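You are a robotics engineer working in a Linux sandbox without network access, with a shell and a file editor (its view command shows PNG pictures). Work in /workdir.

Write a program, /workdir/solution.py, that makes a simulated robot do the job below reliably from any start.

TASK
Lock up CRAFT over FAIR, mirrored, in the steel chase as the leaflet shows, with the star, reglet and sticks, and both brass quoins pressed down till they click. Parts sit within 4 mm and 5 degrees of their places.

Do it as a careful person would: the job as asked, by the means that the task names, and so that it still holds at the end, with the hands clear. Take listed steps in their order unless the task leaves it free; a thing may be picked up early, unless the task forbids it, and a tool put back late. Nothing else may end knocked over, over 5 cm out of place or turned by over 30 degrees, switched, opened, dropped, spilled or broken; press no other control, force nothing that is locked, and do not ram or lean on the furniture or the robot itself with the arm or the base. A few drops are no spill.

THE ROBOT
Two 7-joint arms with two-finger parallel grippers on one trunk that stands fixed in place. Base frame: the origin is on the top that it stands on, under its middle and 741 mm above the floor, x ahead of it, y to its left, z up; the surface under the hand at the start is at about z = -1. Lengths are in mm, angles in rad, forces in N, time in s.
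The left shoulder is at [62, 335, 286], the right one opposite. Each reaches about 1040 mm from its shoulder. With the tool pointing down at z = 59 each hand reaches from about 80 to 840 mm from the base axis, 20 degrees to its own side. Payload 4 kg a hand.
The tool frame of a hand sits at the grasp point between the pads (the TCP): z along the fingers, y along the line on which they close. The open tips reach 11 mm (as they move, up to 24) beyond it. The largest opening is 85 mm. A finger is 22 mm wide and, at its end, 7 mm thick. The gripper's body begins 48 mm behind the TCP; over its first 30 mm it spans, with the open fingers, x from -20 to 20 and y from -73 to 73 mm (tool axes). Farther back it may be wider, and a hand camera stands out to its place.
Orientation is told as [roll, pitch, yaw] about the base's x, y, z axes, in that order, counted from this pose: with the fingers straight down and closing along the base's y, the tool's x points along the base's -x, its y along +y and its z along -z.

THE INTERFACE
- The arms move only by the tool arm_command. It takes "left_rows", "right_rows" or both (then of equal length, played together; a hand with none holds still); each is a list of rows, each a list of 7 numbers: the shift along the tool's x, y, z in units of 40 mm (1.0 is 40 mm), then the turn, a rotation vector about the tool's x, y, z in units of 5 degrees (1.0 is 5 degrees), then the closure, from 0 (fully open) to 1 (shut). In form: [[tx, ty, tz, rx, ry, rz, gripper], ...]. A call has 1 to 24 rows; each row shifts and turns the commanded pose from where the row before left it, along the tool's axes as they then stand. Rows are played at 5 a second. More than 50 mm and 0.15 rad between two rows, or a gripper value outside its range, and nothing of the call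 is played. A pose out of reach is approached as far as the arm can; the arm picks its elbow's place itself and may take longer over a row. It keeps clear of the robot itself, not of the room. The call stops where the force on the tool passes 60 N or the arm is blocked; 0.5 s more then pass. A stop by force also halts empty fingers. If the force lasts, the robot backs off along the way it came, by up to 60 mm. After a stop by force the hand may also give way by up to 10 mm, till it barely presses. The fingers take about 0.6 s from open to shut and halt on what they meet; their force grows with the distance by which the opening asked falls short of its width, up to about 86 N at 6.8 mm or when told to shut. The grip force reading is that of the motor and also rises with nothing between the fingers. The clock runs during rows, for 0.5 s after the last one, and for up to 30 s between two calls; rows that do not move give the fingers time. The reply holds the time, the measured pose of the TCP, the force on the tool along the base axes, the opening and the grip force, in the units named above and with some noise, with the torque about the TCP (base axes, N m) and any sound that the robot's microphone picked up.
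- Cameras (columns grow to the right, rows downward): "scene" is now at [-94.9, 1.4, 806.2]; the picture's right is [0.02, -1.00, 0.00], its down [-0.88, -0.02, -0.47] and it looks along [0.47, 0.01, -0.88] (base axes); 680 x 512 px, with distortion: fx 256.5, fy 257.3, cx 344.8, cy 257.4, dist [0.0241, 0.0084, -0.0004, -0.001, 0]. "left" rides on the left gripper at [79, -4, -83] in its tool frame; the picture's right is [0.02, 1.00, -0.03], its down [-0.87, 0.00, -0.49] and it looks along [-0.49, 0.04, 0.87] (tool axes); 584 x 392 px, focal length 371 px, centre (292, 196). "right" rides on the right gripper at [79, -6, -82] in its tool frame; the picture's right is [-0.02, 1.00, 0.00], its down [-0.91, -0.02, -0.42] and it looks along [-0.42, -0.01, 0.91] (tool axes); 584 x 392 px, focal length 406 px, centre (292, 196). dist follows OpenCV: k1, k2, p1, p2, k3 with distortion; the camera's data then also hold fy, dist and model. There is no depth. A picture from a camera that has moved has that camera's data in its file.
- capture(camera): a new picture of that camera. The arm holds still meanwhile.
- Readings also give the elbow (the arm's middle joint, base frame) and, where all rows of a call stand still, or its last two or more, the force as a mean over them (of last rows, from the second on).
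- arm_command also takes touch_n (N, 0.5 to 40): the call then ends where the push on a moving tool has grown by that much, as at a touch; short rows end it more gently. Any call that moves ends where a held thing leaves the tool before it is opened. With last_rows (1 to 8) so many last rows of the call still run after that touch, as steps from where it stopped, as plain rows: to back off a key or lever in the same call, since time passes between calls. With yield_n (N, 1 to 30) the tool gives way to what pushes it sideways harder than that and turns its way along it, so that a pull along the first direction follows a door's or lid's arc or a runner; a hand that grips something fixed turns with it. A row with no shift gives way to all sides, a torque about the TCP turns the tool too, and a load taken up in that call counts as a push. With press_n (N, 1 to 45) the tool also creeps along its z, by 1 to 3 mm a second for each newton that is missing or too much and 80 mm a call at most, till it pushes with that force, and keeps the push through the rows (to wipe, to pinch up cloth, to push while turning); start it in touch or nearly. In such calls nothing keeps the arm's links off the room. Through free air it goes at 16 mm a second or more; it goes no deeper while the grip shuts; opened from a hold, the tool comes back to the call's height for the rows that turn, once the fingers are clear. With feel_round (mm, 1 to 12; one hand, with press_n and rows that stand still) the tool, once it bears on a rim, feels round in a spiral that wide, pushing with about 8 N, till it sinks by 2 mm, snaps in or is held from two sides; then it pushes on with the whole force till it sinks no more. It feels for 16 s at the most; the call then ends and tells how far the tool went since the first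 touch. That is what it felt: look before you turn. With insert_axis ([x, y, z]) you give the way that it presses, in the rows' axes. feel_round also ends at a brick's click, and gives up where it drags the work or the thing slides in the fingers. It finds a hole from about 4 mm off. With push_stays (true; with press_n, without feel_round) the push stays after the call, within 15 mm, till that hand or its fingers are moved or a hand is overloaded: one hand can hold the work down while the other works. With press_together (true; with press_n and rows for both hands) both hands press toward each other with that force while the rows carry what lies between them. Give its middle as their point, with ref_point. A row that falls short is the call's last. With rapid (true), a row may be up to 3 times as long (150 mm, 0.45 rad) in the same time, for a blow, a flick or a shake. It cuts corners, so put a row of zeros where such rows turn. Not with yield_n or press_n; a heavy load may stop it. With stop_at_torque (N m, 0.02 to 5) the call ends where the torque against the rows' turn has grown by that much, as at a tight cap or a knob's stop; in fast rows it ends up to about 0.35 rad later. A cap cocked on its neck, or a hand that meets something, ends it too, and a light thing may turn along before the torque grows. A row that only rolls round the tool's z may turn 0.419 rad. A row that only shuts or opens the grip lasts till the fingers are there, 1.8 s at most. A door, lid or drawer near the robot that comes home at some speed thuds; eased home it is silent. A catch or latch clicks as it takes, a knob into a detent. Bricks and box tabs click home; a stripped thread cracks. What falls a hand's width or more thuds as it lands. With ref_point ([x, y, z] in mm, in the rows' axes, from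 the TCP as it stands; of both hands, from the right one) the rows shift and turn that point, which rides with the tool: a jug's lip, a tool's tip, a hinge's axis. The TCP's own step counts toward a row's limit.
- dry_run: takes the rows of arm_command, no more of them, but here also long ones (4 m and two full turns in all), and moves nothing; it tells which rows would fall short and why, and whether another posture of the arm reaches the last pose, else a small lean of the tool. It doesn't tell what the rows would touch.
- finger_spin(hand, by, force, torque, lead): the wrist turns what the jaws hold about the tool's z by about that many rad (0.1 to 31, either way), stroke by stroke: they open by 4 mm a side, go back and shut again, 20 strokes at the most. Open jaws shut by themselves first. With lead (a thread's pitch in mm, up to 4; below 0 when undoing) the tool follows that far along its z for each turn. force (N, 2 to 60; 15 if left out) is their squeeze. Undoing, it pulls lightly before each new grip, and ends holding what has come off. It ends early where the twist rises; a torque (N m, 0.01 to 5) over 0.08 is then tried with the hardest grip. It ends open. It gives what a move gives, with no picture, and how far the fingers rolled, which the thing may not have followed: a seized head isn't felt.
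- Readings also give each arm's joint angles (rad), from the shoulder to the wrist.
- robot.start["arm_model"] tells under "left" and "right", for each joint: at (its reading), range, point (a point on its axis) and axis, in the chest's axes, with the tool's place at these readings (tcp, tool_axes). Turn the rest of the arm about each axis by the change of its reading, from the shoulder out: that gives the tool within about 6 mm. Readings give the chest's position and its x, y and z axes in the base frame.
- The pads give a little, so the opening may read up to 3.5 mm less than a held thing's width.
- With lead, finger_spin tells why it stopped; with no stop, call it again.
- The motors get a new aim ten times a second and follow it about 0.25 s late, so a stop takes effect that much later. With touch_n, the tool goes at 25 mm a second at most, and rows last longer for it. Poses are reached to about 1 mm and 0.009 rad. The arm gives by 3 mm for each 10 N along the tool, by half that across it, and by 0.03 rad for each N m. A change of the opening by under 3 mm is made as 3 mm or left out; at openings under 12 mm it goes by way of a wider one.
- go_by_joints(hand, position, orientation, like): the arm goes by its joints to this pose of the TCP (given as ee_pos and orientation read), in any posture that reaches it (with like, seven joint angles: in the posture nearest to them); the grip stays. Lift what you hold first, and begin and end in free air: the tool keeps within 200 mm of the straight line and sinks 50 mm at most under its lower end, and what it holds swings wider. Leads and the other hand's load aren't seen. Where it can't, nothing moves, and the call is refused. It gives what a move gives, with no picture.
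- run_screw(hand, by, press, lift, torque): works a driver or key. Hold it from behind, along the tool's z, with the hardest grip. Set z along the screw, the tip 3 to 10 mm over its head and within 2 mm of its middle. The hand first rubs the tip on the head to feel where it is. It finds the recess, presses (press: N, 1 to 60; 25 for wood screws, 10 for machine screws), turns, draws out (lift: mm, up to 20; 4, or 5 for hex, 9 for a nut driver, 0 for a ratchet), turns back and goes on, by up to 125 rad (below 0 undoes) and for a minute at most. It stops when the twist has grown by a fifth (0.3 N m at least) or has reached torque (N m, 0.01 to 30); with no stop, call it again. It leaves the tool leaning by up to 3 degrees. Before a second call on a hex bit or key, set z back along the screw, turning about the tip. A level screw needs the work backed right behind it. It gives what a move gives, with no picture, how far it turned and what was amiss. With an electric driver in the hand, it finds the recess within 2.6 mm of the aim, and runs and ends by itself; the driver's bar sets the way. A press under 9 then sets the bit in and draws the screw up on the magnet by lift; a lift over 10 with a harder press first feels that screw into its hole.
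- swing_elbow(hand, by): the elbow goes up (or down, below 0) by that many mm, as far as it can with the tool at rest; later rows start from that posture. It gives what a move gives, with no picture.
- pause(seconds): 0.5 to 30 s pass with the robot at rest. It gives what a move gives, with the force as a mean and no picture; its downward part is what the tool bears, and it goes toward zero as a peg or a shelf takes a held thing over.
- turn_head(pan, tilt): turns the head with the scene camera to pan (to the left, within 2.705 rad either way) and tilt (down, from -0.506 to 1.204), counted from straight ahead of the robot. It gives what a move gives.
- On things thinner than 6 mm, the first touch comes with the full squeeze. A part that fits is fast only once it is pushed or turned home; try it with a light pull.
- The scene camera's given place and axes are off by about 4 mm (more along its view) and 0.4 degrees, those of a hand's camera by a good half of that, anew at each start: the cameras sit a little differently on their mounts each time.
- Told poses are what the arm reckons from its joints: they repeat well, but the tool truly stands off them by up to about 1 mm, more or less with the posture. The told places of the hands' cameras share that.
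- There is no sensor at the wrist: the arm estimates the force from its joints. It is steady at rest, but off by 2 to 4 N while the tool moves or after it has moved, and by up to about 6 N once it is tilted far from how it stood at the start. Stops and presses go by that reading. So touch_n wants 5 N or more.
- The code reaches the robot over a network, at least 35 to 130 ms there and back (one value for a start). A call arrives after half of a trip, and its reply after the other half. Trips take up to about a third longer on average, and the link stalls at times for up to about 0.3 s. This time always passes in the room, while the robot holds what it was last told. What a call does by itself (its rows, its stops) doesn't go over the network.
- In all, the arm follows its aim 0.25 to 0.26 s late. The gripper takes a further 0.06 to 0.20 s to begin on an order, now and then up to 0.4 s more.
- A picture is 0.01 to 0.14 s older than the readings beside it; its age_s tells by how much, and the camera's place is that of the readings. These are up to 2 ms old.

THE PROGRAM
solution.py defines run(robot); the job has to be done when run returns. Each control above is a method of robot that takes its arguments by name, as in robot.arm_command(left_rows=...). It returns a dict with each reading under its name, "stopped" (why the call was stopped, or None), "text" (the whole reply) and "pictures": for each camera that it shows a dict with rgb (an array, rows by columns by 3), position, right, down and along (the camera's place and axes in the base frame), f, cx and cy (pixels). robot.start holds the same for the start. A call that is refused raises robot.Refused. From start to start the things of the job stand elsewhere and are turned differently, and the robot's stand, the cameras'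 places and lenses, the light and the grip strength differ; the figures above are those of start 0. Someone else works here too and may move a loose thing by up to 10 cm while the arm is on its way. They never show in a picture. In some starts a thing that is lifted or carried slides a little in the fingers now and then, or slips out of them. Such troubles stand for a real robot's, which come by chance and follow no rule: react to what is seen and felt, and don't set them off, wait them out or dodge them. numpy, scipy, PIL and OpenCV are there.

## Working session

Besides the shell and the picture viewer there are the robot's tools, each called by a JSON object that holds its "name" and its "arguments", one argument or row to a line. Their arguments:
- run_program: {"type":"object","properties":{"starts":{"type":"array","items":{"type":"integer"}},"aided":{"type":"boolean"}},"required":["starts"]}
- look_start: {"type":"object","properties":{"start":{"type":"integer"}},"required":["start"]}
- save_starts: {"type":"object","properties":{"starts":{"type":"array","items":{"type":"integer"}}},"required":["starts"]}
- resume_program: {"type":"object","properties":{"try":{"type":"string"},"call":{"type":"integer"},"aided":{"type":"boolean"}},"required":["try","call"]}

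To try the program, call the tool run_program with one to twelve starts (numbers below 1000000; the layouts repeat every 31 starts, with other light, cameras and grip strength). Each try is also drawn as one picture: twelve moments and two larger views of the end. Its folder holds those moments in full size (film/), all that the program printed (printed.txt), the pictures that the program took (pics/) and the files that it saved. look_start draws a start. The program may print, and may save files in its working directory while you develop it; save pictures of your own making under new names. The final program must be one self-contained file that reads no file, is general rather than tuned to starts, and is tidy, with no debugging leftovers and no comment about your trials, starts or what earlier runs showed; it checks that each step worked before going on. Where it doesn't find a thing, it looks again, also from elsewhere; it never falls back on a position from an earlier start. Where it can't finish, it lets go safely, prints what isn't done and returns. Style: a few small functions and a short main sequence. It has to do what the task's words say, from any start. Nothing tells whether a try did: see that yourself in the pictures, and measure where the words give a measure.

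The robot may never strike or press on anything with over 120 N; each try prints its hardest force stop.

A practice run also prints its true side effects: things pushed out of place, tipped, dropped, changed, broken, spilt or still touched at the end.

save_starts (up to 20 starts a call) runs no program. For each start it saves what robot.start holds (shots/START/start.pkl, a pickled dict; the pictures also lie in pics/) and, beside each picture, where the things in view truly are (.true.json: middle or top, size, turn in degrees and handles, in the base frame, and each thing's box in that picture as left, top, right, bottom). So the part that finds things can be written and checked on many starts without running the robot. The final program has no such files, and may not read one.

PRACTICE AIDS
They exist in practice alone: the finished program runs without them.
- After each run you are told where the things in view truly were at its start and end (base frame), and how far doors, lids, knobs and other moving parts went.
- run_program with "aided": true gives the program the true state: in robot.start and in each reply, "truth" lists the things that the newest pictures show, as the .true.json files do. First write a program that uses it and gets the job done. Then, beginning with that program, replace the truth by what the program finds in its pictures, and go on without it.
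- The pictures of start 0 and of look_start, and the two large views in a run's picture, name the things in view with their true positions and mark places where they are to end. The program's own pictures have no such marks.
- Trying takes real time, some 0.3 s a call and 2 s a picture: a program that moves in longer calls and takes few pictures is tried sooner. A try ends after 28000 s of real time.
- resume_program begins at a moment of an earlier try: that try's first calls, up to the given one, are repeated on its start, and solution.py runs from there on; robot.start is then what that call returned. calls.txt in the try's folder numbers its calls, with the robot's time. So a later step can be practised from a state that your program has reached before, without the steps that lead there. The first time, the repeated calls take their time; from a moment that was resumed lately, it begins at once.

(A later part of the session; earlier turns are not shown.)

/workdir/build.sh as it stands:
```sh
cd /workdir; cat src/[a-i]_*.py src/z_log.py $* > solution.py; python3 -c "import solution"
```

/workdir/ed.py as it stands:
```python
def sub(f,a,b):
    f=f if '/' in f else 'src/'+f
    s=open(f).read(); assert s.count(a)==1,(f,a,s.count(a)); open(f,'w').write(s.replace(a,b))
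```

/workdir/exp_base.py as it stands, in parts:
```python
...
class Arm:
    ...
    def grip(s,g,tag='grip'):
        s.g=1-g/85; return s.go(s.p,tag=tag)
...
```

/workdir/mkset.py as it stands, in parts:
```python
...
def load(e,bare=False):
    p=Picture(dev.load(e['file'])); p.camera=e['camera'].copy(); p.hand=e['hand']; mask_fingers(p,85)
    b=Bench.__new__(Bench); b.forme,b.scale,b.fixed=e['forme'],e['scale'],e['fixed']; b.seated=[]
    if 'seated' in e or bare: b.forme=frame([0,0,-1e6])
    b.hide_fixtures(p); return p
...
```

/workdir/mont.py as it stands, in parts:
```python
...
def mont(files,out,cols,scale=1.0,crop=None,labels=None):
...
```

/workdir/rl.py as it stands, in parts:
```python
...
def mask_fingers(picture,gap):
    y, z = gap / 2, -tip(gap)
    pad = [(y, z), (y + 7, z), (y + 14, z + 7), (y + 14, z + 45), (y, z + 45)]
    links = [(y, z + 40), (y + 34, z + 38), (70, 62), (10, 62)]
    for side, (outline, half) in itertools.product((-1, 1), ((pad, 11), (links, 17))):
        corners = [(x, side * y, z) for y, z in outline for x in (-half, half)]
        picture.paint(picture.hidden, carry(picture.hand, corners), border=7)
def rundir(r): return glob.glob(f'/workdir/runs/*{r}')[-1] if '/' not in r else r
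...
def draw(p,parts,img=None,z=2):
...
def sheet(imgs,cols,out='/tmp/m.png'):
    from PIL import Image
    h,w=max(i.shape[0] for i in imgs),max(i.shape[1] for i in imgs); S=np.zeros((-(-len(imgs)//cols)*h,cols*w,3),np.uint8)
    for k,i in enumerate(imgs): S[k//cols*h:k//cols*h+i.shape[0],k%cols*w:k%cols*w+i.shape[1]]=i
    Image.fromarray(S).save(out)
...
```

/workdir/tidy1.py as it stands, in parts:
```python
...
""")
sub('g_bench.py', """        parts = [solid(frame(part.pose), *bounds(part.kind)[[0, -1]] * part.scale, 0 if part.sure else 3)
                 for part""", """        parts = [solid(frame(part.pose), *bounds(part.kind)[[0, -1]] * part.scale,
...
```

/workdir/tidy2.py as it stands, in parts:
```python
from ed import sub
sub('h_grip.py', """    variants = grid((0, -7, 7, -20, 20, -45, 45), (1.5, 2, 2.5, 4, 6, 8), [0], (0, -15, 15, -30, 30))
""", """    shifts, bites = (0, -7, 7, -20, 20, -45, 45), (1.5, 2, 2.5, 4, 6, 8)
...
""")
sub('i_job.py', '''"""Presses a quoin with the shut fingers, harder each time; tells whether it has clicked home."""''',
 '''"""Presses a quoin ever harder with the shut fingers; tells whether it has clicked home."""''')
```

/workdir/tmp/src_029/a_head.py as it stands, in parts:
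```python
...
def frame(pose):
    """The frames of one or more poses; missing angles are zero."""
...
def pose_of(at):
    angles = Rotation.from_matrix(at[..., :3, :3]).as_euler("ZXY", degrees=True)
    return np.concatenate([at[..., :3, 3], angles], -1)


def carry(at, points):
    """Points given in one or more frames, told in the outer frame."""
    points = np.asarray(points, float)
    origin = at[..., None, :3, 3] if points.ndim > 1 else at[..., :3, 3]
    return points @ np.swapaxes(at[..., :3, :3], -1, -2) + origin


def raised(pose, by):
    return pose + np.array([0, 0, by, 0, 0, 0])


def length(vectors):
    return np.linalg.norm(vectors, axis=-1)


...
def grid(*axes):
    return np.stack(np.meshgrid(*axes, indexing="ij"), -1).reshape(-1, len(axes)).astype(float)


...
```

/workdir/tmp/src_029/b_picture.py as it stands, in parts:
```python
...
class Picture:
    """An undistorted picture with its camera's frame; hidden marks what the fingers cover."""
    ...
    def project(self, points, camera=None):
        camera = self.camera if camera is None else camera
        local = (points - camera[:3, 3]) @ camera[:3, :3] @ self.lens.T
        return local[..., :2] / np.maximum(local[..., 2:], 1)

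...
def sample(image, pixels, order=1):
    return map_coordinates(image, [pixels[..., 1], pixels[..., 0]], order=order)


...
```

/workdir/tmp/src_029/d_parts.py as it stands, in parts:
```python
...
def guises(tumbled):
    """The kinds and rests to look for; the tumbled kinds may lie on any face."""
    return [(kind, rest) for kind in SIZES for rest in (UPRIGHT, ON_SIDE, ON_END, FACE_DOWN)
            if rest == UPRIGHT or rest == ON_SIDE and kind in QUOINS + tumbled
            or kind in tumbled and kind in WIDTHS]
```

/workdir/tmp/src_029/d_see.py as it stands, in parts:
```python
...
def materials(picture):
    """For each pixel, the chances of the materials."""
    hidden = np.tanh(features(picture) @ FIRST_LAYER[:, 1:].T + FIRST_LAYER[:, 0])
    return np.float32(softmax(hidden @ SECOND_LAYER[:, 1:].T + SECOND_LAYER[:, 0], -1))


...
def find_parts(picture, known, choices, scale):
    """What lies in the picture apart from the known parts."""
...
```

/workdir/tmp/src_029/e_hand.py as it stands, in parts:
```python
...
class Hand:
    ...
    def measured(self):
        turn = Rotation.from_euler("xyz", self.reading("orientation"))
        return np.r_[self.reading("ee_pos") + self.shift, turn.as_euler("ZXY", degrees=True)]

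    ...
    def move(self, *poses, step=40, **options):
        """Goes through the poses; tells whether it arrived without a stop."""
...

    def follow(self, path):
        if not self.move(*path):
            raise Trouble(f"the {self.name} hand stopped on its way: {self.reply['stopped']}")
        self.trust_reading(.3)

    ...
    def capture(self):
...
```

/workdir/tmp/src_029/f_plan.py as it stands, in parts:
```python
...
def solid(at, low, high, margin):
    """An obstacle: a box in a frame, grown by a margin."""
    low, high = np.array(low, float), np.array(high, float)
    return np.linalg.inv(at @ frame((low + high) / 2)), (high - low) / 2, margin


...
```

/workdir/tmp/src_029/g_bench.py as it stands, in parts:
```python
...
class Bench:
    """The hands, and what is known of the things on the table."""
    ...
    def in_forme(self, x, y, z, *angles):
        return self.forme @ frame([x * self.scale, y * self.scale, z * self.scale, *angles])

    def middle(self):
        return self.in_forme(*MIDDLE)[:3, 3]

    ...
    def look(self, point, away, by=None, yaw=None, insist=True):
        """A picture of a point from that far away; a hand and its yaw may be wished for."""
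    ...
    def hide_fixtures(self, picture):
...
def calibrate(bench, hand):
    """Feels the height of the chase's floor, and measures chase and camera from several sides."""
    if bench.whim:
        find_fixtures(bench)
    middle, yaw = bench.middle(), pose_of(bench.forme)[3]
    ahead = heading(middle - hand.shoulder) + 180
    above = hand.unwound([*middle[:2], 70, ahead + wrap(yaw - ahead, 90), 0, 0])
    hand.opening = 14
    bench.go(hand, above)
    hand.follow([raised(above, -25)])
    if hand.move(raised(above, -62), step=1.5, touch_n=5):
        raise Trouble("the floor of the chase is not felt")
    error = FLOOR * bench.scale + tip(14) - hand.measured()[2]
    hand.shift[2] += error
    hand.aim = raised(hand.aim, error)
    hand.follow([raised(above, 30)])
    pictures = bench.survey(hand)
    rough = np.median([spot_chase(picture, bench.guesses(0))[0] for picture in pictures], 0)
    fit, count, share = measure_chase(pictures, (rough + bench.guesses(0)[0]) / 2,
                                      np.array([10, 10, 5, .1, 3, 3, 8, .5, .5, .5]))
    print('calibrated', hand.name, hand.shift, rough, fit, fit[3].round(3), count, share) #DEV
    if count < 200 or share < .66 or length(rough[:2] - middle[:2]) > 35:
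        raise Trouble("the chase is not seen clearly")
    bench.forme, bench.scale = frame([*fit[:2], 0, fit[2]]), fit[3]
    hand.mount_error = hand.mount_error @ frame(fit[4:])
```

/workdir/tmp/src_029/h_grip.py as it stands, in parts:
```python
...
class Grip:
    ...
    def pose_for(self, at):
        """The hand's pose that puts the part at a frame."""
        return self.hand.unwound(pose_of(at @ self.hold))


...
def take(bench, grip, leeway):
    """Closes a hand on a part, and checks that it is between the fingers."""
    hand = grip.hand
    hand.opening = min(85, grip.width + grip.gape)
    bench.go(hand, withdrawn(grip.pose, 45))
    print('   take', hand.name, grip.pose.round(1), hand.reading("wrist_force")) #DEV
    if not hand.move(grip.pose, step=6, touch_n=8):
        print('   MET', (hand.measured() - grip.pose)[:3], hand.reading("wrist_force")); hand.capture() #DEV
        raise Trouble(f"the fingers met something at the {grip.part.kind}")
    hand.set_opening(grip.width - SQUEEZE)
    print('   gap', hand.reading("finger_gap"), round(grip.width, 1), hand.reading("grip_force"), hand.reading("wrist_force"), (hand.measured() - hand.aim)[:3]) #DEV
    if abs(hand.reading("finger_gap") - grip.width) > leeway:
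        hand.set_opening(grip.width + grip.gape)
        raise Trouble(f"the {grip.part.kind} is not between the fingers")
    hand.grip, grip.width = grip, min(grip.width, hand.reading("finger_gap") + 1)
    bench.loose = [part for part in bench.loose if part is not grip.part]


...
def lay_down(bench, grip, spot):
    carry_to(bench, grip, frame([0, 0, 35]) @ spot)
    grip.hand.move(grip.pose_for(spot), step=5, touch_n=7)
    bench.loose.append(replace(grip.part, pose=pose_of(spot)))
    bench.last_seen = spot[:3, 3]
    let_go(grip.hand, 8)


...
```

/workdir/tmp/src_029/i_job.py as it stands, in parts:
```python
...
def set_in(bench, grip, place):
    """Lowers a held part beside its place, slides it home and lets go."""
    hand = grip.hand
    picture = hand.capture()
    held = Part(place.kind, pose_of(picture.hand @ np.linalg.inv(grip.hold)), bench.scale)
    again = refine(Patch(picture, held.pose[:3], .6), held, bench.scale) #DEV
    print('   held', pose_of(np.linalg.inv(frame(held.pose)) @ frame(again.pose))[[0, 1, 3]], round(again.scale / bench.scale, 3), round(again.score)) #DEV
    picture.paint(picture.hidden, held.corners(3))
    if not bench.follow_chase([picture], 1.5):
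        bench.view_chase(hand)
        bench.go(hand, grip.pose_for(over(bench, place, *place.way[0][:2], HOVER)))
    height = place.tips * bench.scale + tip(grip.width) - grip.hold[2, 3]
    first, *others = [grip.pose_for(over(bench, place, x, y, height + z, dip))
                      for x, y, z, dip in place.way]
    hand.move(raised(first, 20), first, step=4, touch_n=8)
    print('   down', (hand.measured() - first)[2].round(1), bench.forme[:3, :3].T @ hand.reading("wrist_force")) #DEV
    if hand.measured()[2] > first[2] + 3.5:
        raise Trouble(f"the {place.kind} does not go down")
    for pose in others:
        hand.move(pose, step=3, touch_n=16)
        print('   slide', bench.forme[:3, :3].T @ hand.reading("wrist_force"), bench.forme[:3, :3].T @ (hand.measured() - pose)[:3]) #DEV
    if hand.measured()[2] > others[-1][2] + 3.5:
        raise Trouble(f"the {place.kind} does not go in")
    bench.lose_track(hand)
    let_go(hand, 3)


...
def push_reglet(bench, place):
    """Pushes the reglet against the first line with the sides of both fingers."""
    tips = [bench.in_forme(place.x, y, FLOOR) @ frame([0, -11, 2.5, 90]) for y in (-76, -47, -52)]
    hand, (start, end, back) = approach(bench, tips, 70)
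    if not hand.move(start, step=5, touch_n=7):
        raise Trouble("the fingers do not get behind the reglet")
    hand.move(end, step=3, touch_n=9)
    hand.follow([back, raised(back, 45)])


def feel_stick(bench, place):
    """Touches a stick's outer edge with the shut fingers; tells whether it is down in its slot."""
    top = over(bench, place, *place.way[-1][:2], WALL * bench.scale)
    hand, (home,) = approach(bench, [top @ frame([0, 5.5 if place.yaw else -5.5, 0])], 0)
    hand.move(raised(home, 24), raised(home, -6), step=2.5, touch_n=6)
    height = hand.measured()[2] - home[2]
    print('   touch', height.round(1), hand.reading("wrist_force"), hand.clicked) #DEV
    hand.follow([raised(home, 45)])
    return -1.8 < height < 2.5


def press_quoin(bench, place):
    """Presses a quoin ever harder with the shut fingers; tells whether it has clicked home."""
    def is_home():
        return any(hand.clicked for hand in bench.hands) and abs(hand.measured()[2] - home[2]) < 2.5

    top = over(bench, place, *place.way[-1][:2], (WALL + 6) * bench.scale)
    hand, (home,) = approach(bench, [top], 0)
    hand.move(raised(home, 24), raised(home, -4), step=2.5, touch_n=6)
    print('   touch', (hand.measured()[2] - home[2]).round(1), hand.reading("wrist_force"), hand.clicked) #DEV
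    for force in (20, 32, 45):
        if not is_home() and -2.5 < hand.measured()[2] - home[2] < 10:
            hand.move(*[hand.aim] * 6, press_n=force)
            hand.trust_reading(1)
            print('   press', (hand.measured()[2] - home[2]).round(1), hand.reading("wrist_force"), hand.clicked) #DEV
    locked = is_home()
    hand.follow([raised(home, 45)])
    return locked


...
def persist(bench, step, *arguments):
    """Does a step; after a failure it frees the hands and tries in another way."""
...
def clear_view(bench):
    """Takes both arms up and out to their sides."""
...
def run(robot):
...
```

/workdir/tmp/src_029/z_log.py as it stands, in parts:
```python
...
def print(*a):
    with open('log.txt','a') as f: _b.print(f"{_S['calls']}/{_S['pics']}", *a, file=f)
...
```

```bash
cd /workdir && python3 - <<'E'
from ed import sub
sub('e_hand.py','''    def follow(self, path):
''','''    def feel(self, pose, step, force):
        """Goes toward a pose till it touches something; tells whether it has. The force reading
        is rough, so a touch counts only if a firmer try gets no farther."""
        for touch in (force, force + 2, force + 3, force + 4):
            before = self.measured()[:3]
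            if self.move(pose, step=step, touch_n=touch):
                return False
            if touch > force and length(self.measured()[:3] - before) < 1:
                break
        return True

    def follow(self, path):
''')
sub('g_bench.py','if hand.move(raised(above, -62), step=1.5, touch_n=5):','if not hand.feel(raised(above, -62), 1.5, 5):')
sub('h_grip.py','if not hand.move(grip.pose, step=6, touch_n=8):','if hand.feel(grip.pose, 6, 7):')
sub('h_grip.py','grip.hand.move(grip.pose_for(spot), step=5, touch_n=7)','grip.hand.feel(grip.pose_for(spot), 5, 7)')
sub('i_job.py','''    hand.move(raised(first, 20), first, step=4, touch_n=8)
''','''    if not hand.feel(raised(first, 20), 4, 7):
        hand.feel(first, 4, 7)
''')
sub('i_job.py','if not hand.move(start, step=5, touch_n=7):','if hand.feel(start, 5, 7):')
sub('i_job.py','hand.move(raised(home, 24), raised(home, -6), step=2.5, touch_n=6)','hand.feel(raised(home, -6), 2.5, 6)')
sub('i_job.py','hand.move(raised(home, 24), raised(home, -4), step=2.5, touch_n=6)','hand.feel(raised(home, -4), 2.5, 6)')
E
grep -n "touch_n\|\.feel(" src/*.py; grep -h ' down \| MET\| touch ' runs/02[3-9]*/log.txt | awk '{print $2, $3}' | sort | uniq -c | tr '\n' ';'; cat runs/030_start392/printed.txt; python3 pm.py 030_start392 380 520
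```

```text
src/e_hand.py:98:            if self.move(pose, step=step, touch_n=touch):
src/g_bench.py:238:    if not hand.feel(raised(above, -62), 1.5, 5):
src/h_grip.py:168:    if hand.feel(grip.pose, 6, 7):
src/h_grip.py:196:    grip.hand.feel(grip.pose_for(spot), 5, 7)
src/i_job.py:118:    if not hand.feel(raised(first, 20), 4, 7):
src/i_job.py:119:        hand.feel(first, 4, 7)
src/i_job.py:124:        hand.move(pose, step=3, touch_n=16)
src/i_job.py:150:    if hand.feel(start, 5, 7):
src/i_job.py:152:    hand.move(end, step=3, touch_n=9)
src/i_job.py:160:    hand.feel(raised(home, -6), 2.5, 6)
src/i_job.py:174:    hand.feel(raised(home, -4), 2.5, 6)
      1 down -0.0;      2 down -0.2;      1 down -0.3;      1 down -0.4;      1 down -0.5;      2 down -0.6;      1 down -0.7;      1 down -0.8;      2 down 0.1;      2 down 0.2;      1 down 0.4;    200 down True;      3 touch -0.0;      8 touch -0.1;      8 touch -0.2;      8 touch -0.3;      4 touch -0.4;      1 touch -0.6;      1 touch 0.0;      1 touch 0.1;      1 touch 0.2;      1 touch 0.6;      1 touch 0.7;      3 touch 0.8;      5 touch 0.9;      1 touch 1.0;      4 touch 1.1;      3 touch 1.2;      2 touch 1.3;      1 touch 1.4;A step has failed: the star has left the fingers.
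A step has failed: no R is found.
A step has failed: no R is found.
A step has failed: no R is found.
A step has failed: no R is found.
A step has failed: no R is found.
A step has failed: no R is found.
Not done, since no R is found. Not in place: R, I, A, F, short stick, long stick, short quoin, long quoin.
380:CAPright 382:3.6 383:CAPright 385:3.4 386:CAPright 388:3.4 389:CAPright 391:3.2 392:CAPright 394:5.3 395:2.0 397:4.9 398:CAP_left 401:3.0 402:CAP_left 405:1.6 406:2.5 407:2.1 408:1.3 410:2.7 411:CAP_left 412:2.8 413:1.4 414:1.5 415:1.0 416:1.6 417:1.3 419:1.8 420:CAP_left 422:3.0 423:CAP_left 425:4.0 426:CAP_left 428:5.4 429:2.9 431:3.3 432:CAPright 434:3.7 435:CAPright 437:3.7 438:CAPright 440:5.4 441:3.4 443:4.0 444:CAP_left 446:3.8 447:CAP_left 449:2.5 451:3.5 452:CAPright 454:5.1 455:CAPright 457:2.8 459:2.5 460:CAP_left 462:2.6 464:4.3 465:CAPright 467:5.5 468:1.4 469:CAPright 471:3.0 473:4.8 474:CAP_left 476:4.8 478:2.4 479:CAPright 481:2.4 483:4.8 484:CAP_left 486:4.7 488:5.3 489:2.4 490:CAPright 492:5.3 493:5.4 494:5.3 495:5.4 496:1.1 497:CAPright 499:5.4 500:5.5 501:5.5 502:1.8 504:2.8 505:CAP_left 507:2.8 509:4.7 510:CAPright 512:4.8 514:5.4 515:5.3 516:5.4 517:5.4 518:1.3 519:CAP_left
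```

```bash
cd /workdir && python3 - <<'E'
from ed import sub
sub('h_grip.py','hand.feel(grip.pose, 6, 7)','hand.feel(grip.pose, 6, 8)')
sub('i_job.py','''    if not hand.feel(raised(first, 20), 4, 7):
        hand.feel(first, 4, 7)
''','''    if not hand.feel(raised(first, 20), 4, 8):
        hand.feel(first, 4, 8)
''')
E
cat > fr.py <<'E'
"""pictures of final runs (no meta) by call number"""
from rl import *
import rl
LAY=pickle.load(open('tmp/layouts.pkl','rb'))
def capfiles(run):
    d=rundir(run); caps=[int(l.split()[0]) for l in open(d+'/calls.txt') if l.split()[3]=='capture']
    fs=sorted(glob.glob(d+'/pics/*.png'),key=lambda f:int(os.path.basename(f).split('_')[0]))[-len(caps):]
    return {c:f for c,f in zip(caps,fs) if 'scene' not in f}
_m=pickle.load(open(rundir('026_start329')+'/meta.pkl','rb'))
MOUNT={'left':np.linalg.inv(_m[0]['hand'])@_m[0]['camera'],'right':np.linalg.inv(_m[6]['hand'])@_m[6]['camera']}
def fpic(run,call,hide=True):
    L=LAY[int(run.split('start')[-1])%31]; f=capfiles(run)[call]; p=Picture(dev.load(f)); p.camera=frame([0,0,-L['z']])@p.camera; p.file=f
    p.hand=p.camera@np.linalg.inv(MOUNT['left' if 'left' in f else 'right']); mask_fingers(p,85)
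    b=Bench.__new__(Bench); b.forme,b.scale,b.fixed=L['forme'],L['k'],L['fixed']; b.loose=[]; b.hands=[]; b.done=[]; b.sought=(); b.top=solid(b.in_forme(*MIDDLE),(-675,-400,-999),(675,400,999),0)
    if hide: b.hide_fixtures(p)
    return p,b
PAL=np.float32([(128,128,128),(240,200,140),(0,0,120),(255,0,0),(110,60,20),(200,200,0)])
def matimg(p): return np.uint8(materials(p)@PAL*(1-.6*p.hidden[...,None]))
E
cat > t47.py <<'E'
from fr import *
imgs=[]
for c in map(int,sys.argv[2].split(',')):
    p,b=fpic(sys.argv[1],c); b.sought=('R',)
    new=find_parts(p,[],guises(('R',)),b.scale)
    print(c,[(q.kind,q.pose[[0,1,3,4,5]].round().astype(int).tolist(),round(q.score),bool(q.sure),q.second) for q in new])
    imgs+=[draw(p,new,z=1.3),cv2.resize(matimg(p),None,fx=1.3,fy=1.3)]
sheet(imgs,2)
E
python3 t47.py 030_start392 423,435,447
```

```text
423 [('short quoin', [494, 154, 34, 90, 0], 65, False, 64), ('long stick', [395, 357, 6, 0, 0], 167, False, 164), ('A', [176, 241, 0, 0, 0], 274, True, 163), ('long stick', [133, 94, 75, 0, 0], 199, False, 199)]
435 [('R', [128, 124, 343, 0, 90], 78, False, 50), ('R', [362, 245, 283, 0, 0], 196, False, 149)]
447 [('long stick', [-54, 416, 84, 0, 0], 129, False, 128), ('A', [172, 242, 0, 0, 0], 190, True, 98)]
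```

View /tmp/m.png

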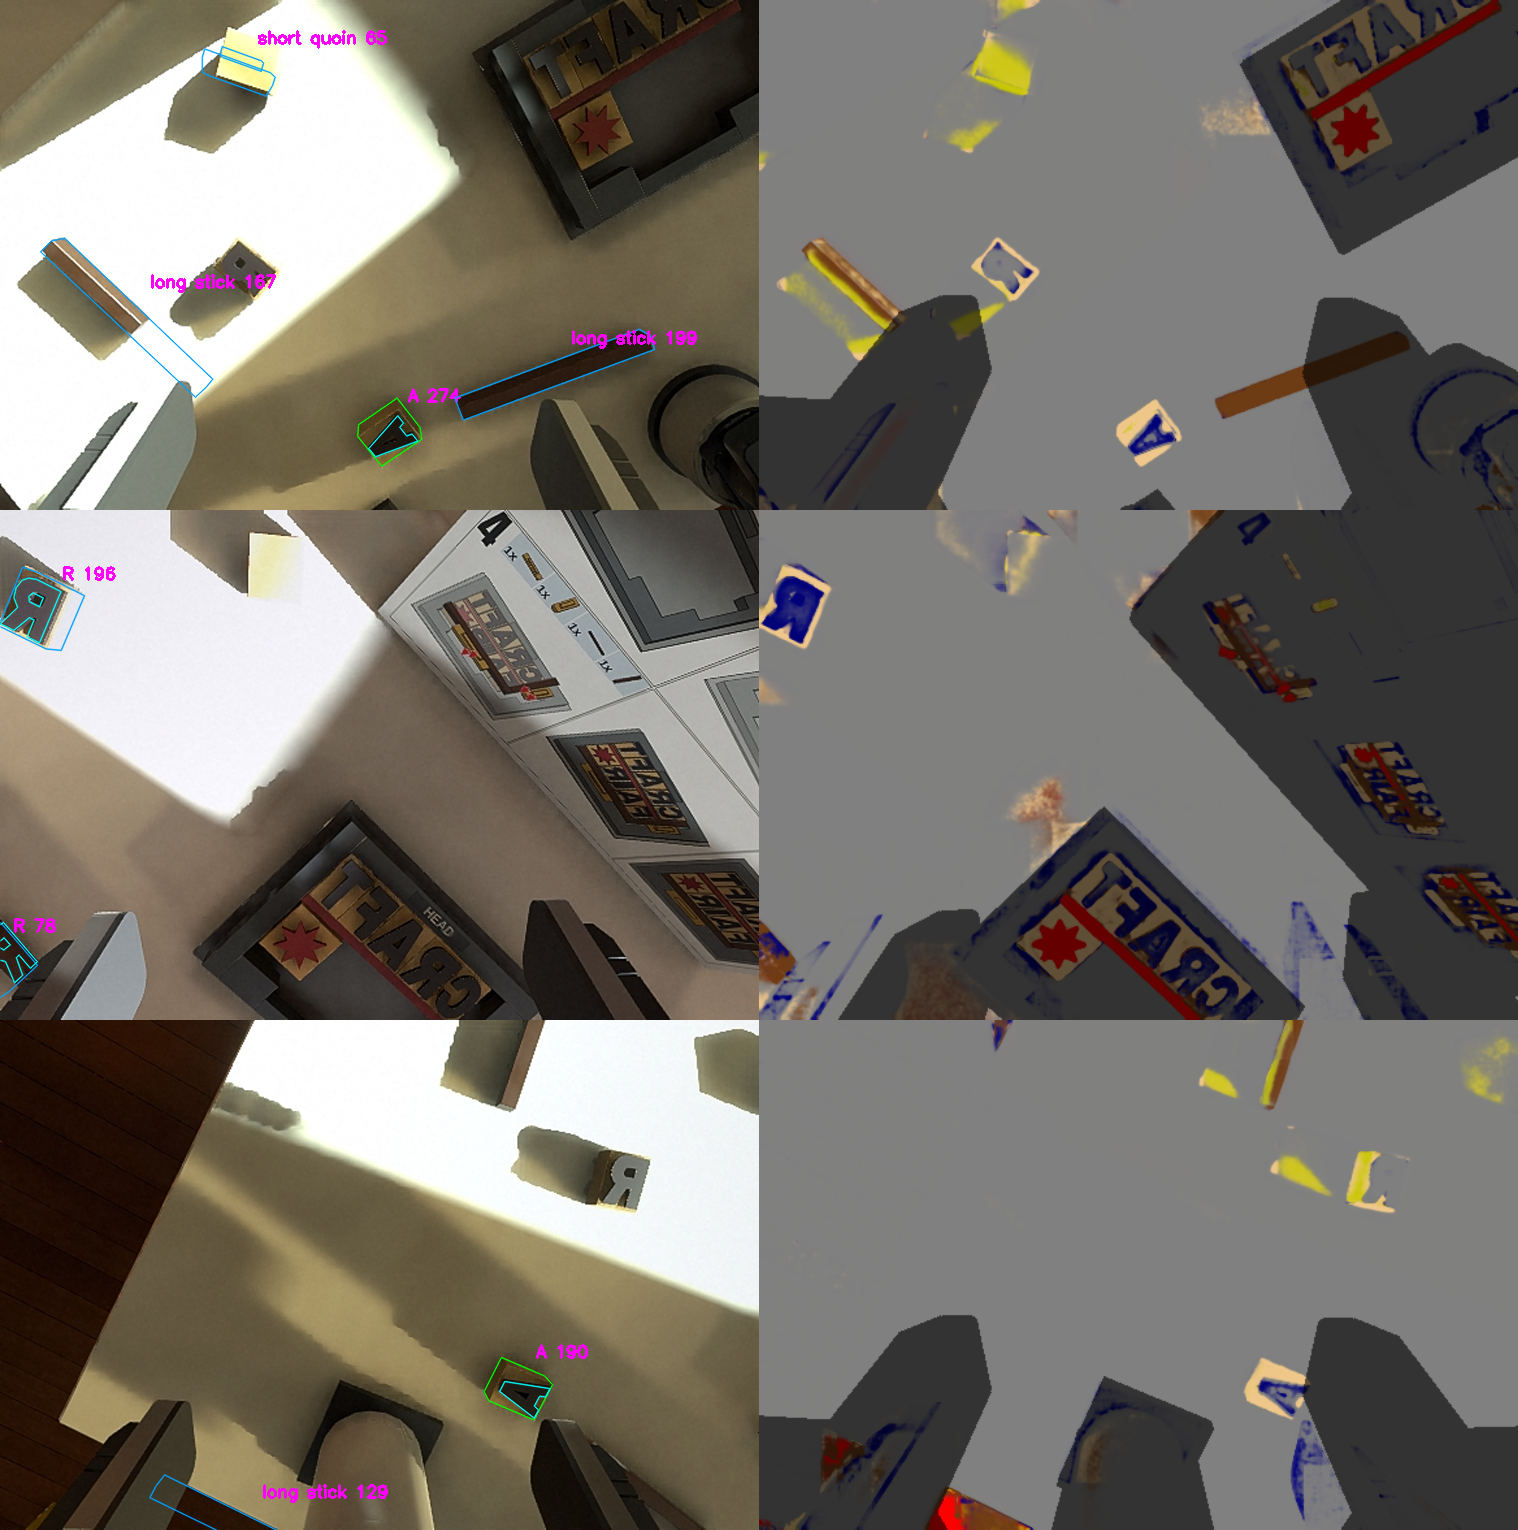

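```bash
cd /workdir && cat > t48.py <<'E'
from fr import *
R=[]
fs={int(d[6:]):d+'/pics/000_scene.png' for d in glob.glob('shots/*')}
fs.update({int(d.split('start')[-1]):d+'/pics/000_scene.png' for d in glob.glob('runs/*start*') if os.path.exists(d+'/pics/000_scene.png') and int(d.split('start')[-1]) not in fs and len(glob.glob(d+'/pics/*scene.png'))>1})
for s,f in fs.items():
    L=LAY[s%31]; p=Picture(dev.load(f)); pts=carry(L['forme'],MIDDLE*L['k']+grid(range(-500,501,10),range(-250,251,10),[0])); v=sample(p.rgb.mean(2),p.project(pts))
    R.append((round(float((v>225).mean()),3),round(float(np.percentile(v,97)/np.median(v)),2),s,f))
R.sort(key=lambda r:-r[1]); print(len(R),[r[:3] for r in R[:48]])
mont([r[3] for r in R[:36]],'/tmp/m.png',6,.45,labels=[str(r[2]) for r in R[:36]])
E=pickle.load(open('tmp/set.pkl','rb')); import collections
print(len(E),{k:v for k,v in collections.Counter(e['start'] for e in E).items() if v>2})
E
python3 t48.py
```

```text
191 [(0.059, 2.27, 290), (0.228, 2.11, 10), (0.042, 2.1, 115), (0.031, 2.04, 194), (0.114, 2.0, 190), (0.046, 1.86, 276), (0.13, 1.85, 392), (0.118, 1.84, 103), (0.074, 1.83, 101), (0.089, 1.79, 183), (0.022, 1.78, 260), (0.036, 1.73, 116), (0.053, 1.71, 182), (0.159, 1.7, 28), (0.044, 1.69, 108), (0.004, 1.69, 378), (0.036, 1.65, 184), (0.091, 1.65, 295), (0.119, 1.62, 347), (0.019, 1.6, 177), (0.007, 1.6, 127), (0.076, 1.57, 147), (0.0, 1.56, 135), (0.048, 1.55, 264), (0.047, 1.53, 23), (0.023, 1.44, 107), (0.0, 1.44, 16), (0.0, 1.44, 383), (0.0, 1.43, 172), (0.0, 1.43, 224), (0.04, 1.41, 381), (0.135, 1.39, 105), (0.014, 1.39, 136), (0.024, 1.37, 353), (0.0, 1.36, 31), (0.005, 1.36, 282), (0.0, 1.36, 306), (0.002, 1.36, 398), (0.0, 1.35, 113), (0.0, 1.35, 150), (0.0, 1.35, 291), (0.0, 1.35, 379), (0.0, 1.34, 181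), (0.001, 1.34, 151), (0.0, 1.34, 164), (0.171, 1.34, 179), (0.0, 1.33, 158), (0.0, 1.33, 7)]
1185 {2: 18, 4: 17, 5: 18, 7: 18, 10: 18, 16: 18, 20: 18, 28: 18, 33: 145, 36: 131, 38: 113, 41: 79, 221: 41, 224: 73, 227: 202}
```

View /tmp/m.png

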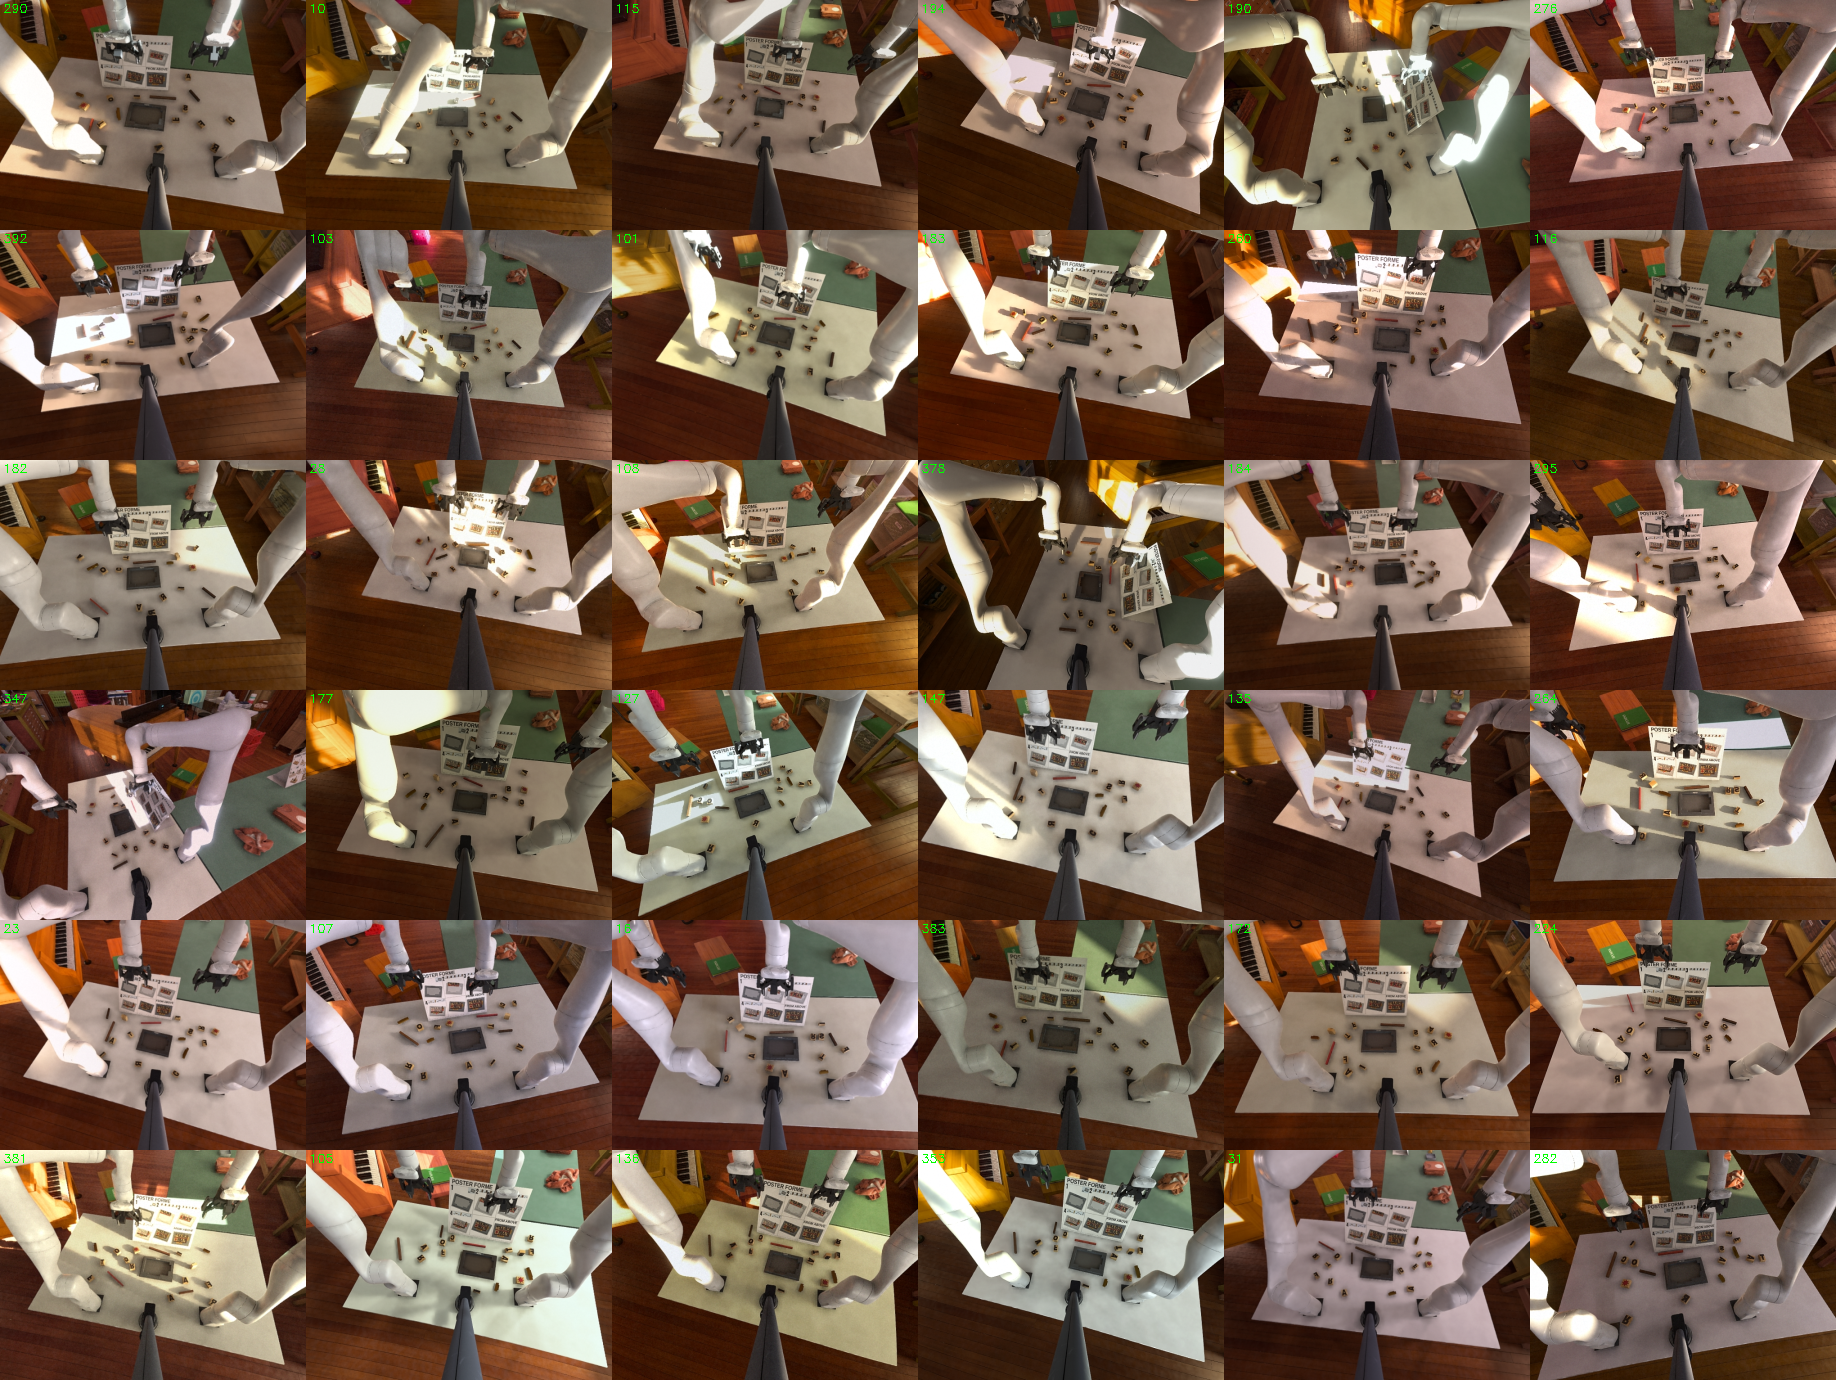

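```bash
cd /workdir && python3 - <<'E'
from fr import *
T=[(carry(LAY[i]['forme'],MIDDLE*LAY[i]['k'])[:2].round(1).tolist()+[round(float(pose_of(LAY[i]['forme'])[3]),1),round(float(LAY[i]['k'])*100,1)],[[*map(float,np.round(q['xy'])),SIZES[q['kind']][0]] for q in LAY[i]['parts']]) for i in range(31)]
open('tmp/z_sun.py','w').write(f'''
_T={T}
def _run(robot):
    bench = Bench(robot)
    clear_view(bench)
    scene = Picture(robot.capture(camera="scene")["pictures"]["scene"])
    persist(bench, find_fixtures)
    for hand in bench.hands:
        persist(bench, calibrate, hand)
    me=np.r_[bench.middle()[:2],pose_of(bench.forme)[3],bench.scale*100]
    parts=np.array(min(_T,key=lambda t:length(me-t[0]))[1])
    ring=grid((-30,0,30),(-30,0,30),[0])
    light=np.array([np.sort(sample(scene.rgb.mean(2),scene.project(ring+[*q[:2],0])))[-4:].mean() for q in parts])
    print('light',np.sort(light).round())
    chosen=parts[np.argsort(-light)[:6]]
    rng=np.random.default_rng(1)
    for hand in bench.hands[::-1]:
        for q in list(chosen)+list(chosen[:3]):
            for away,off in ((190+.7*q[2],5),(400,60)):
                with suppress(Trouble):
                    bench.look(np.r_[q[:2]+rng.normal(0,off,2),10],away,hand,rng.uniform(0,360),insist=False)
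''')
E
sh build.sh tmp/z_sun.py
```

```text
(no output)
```

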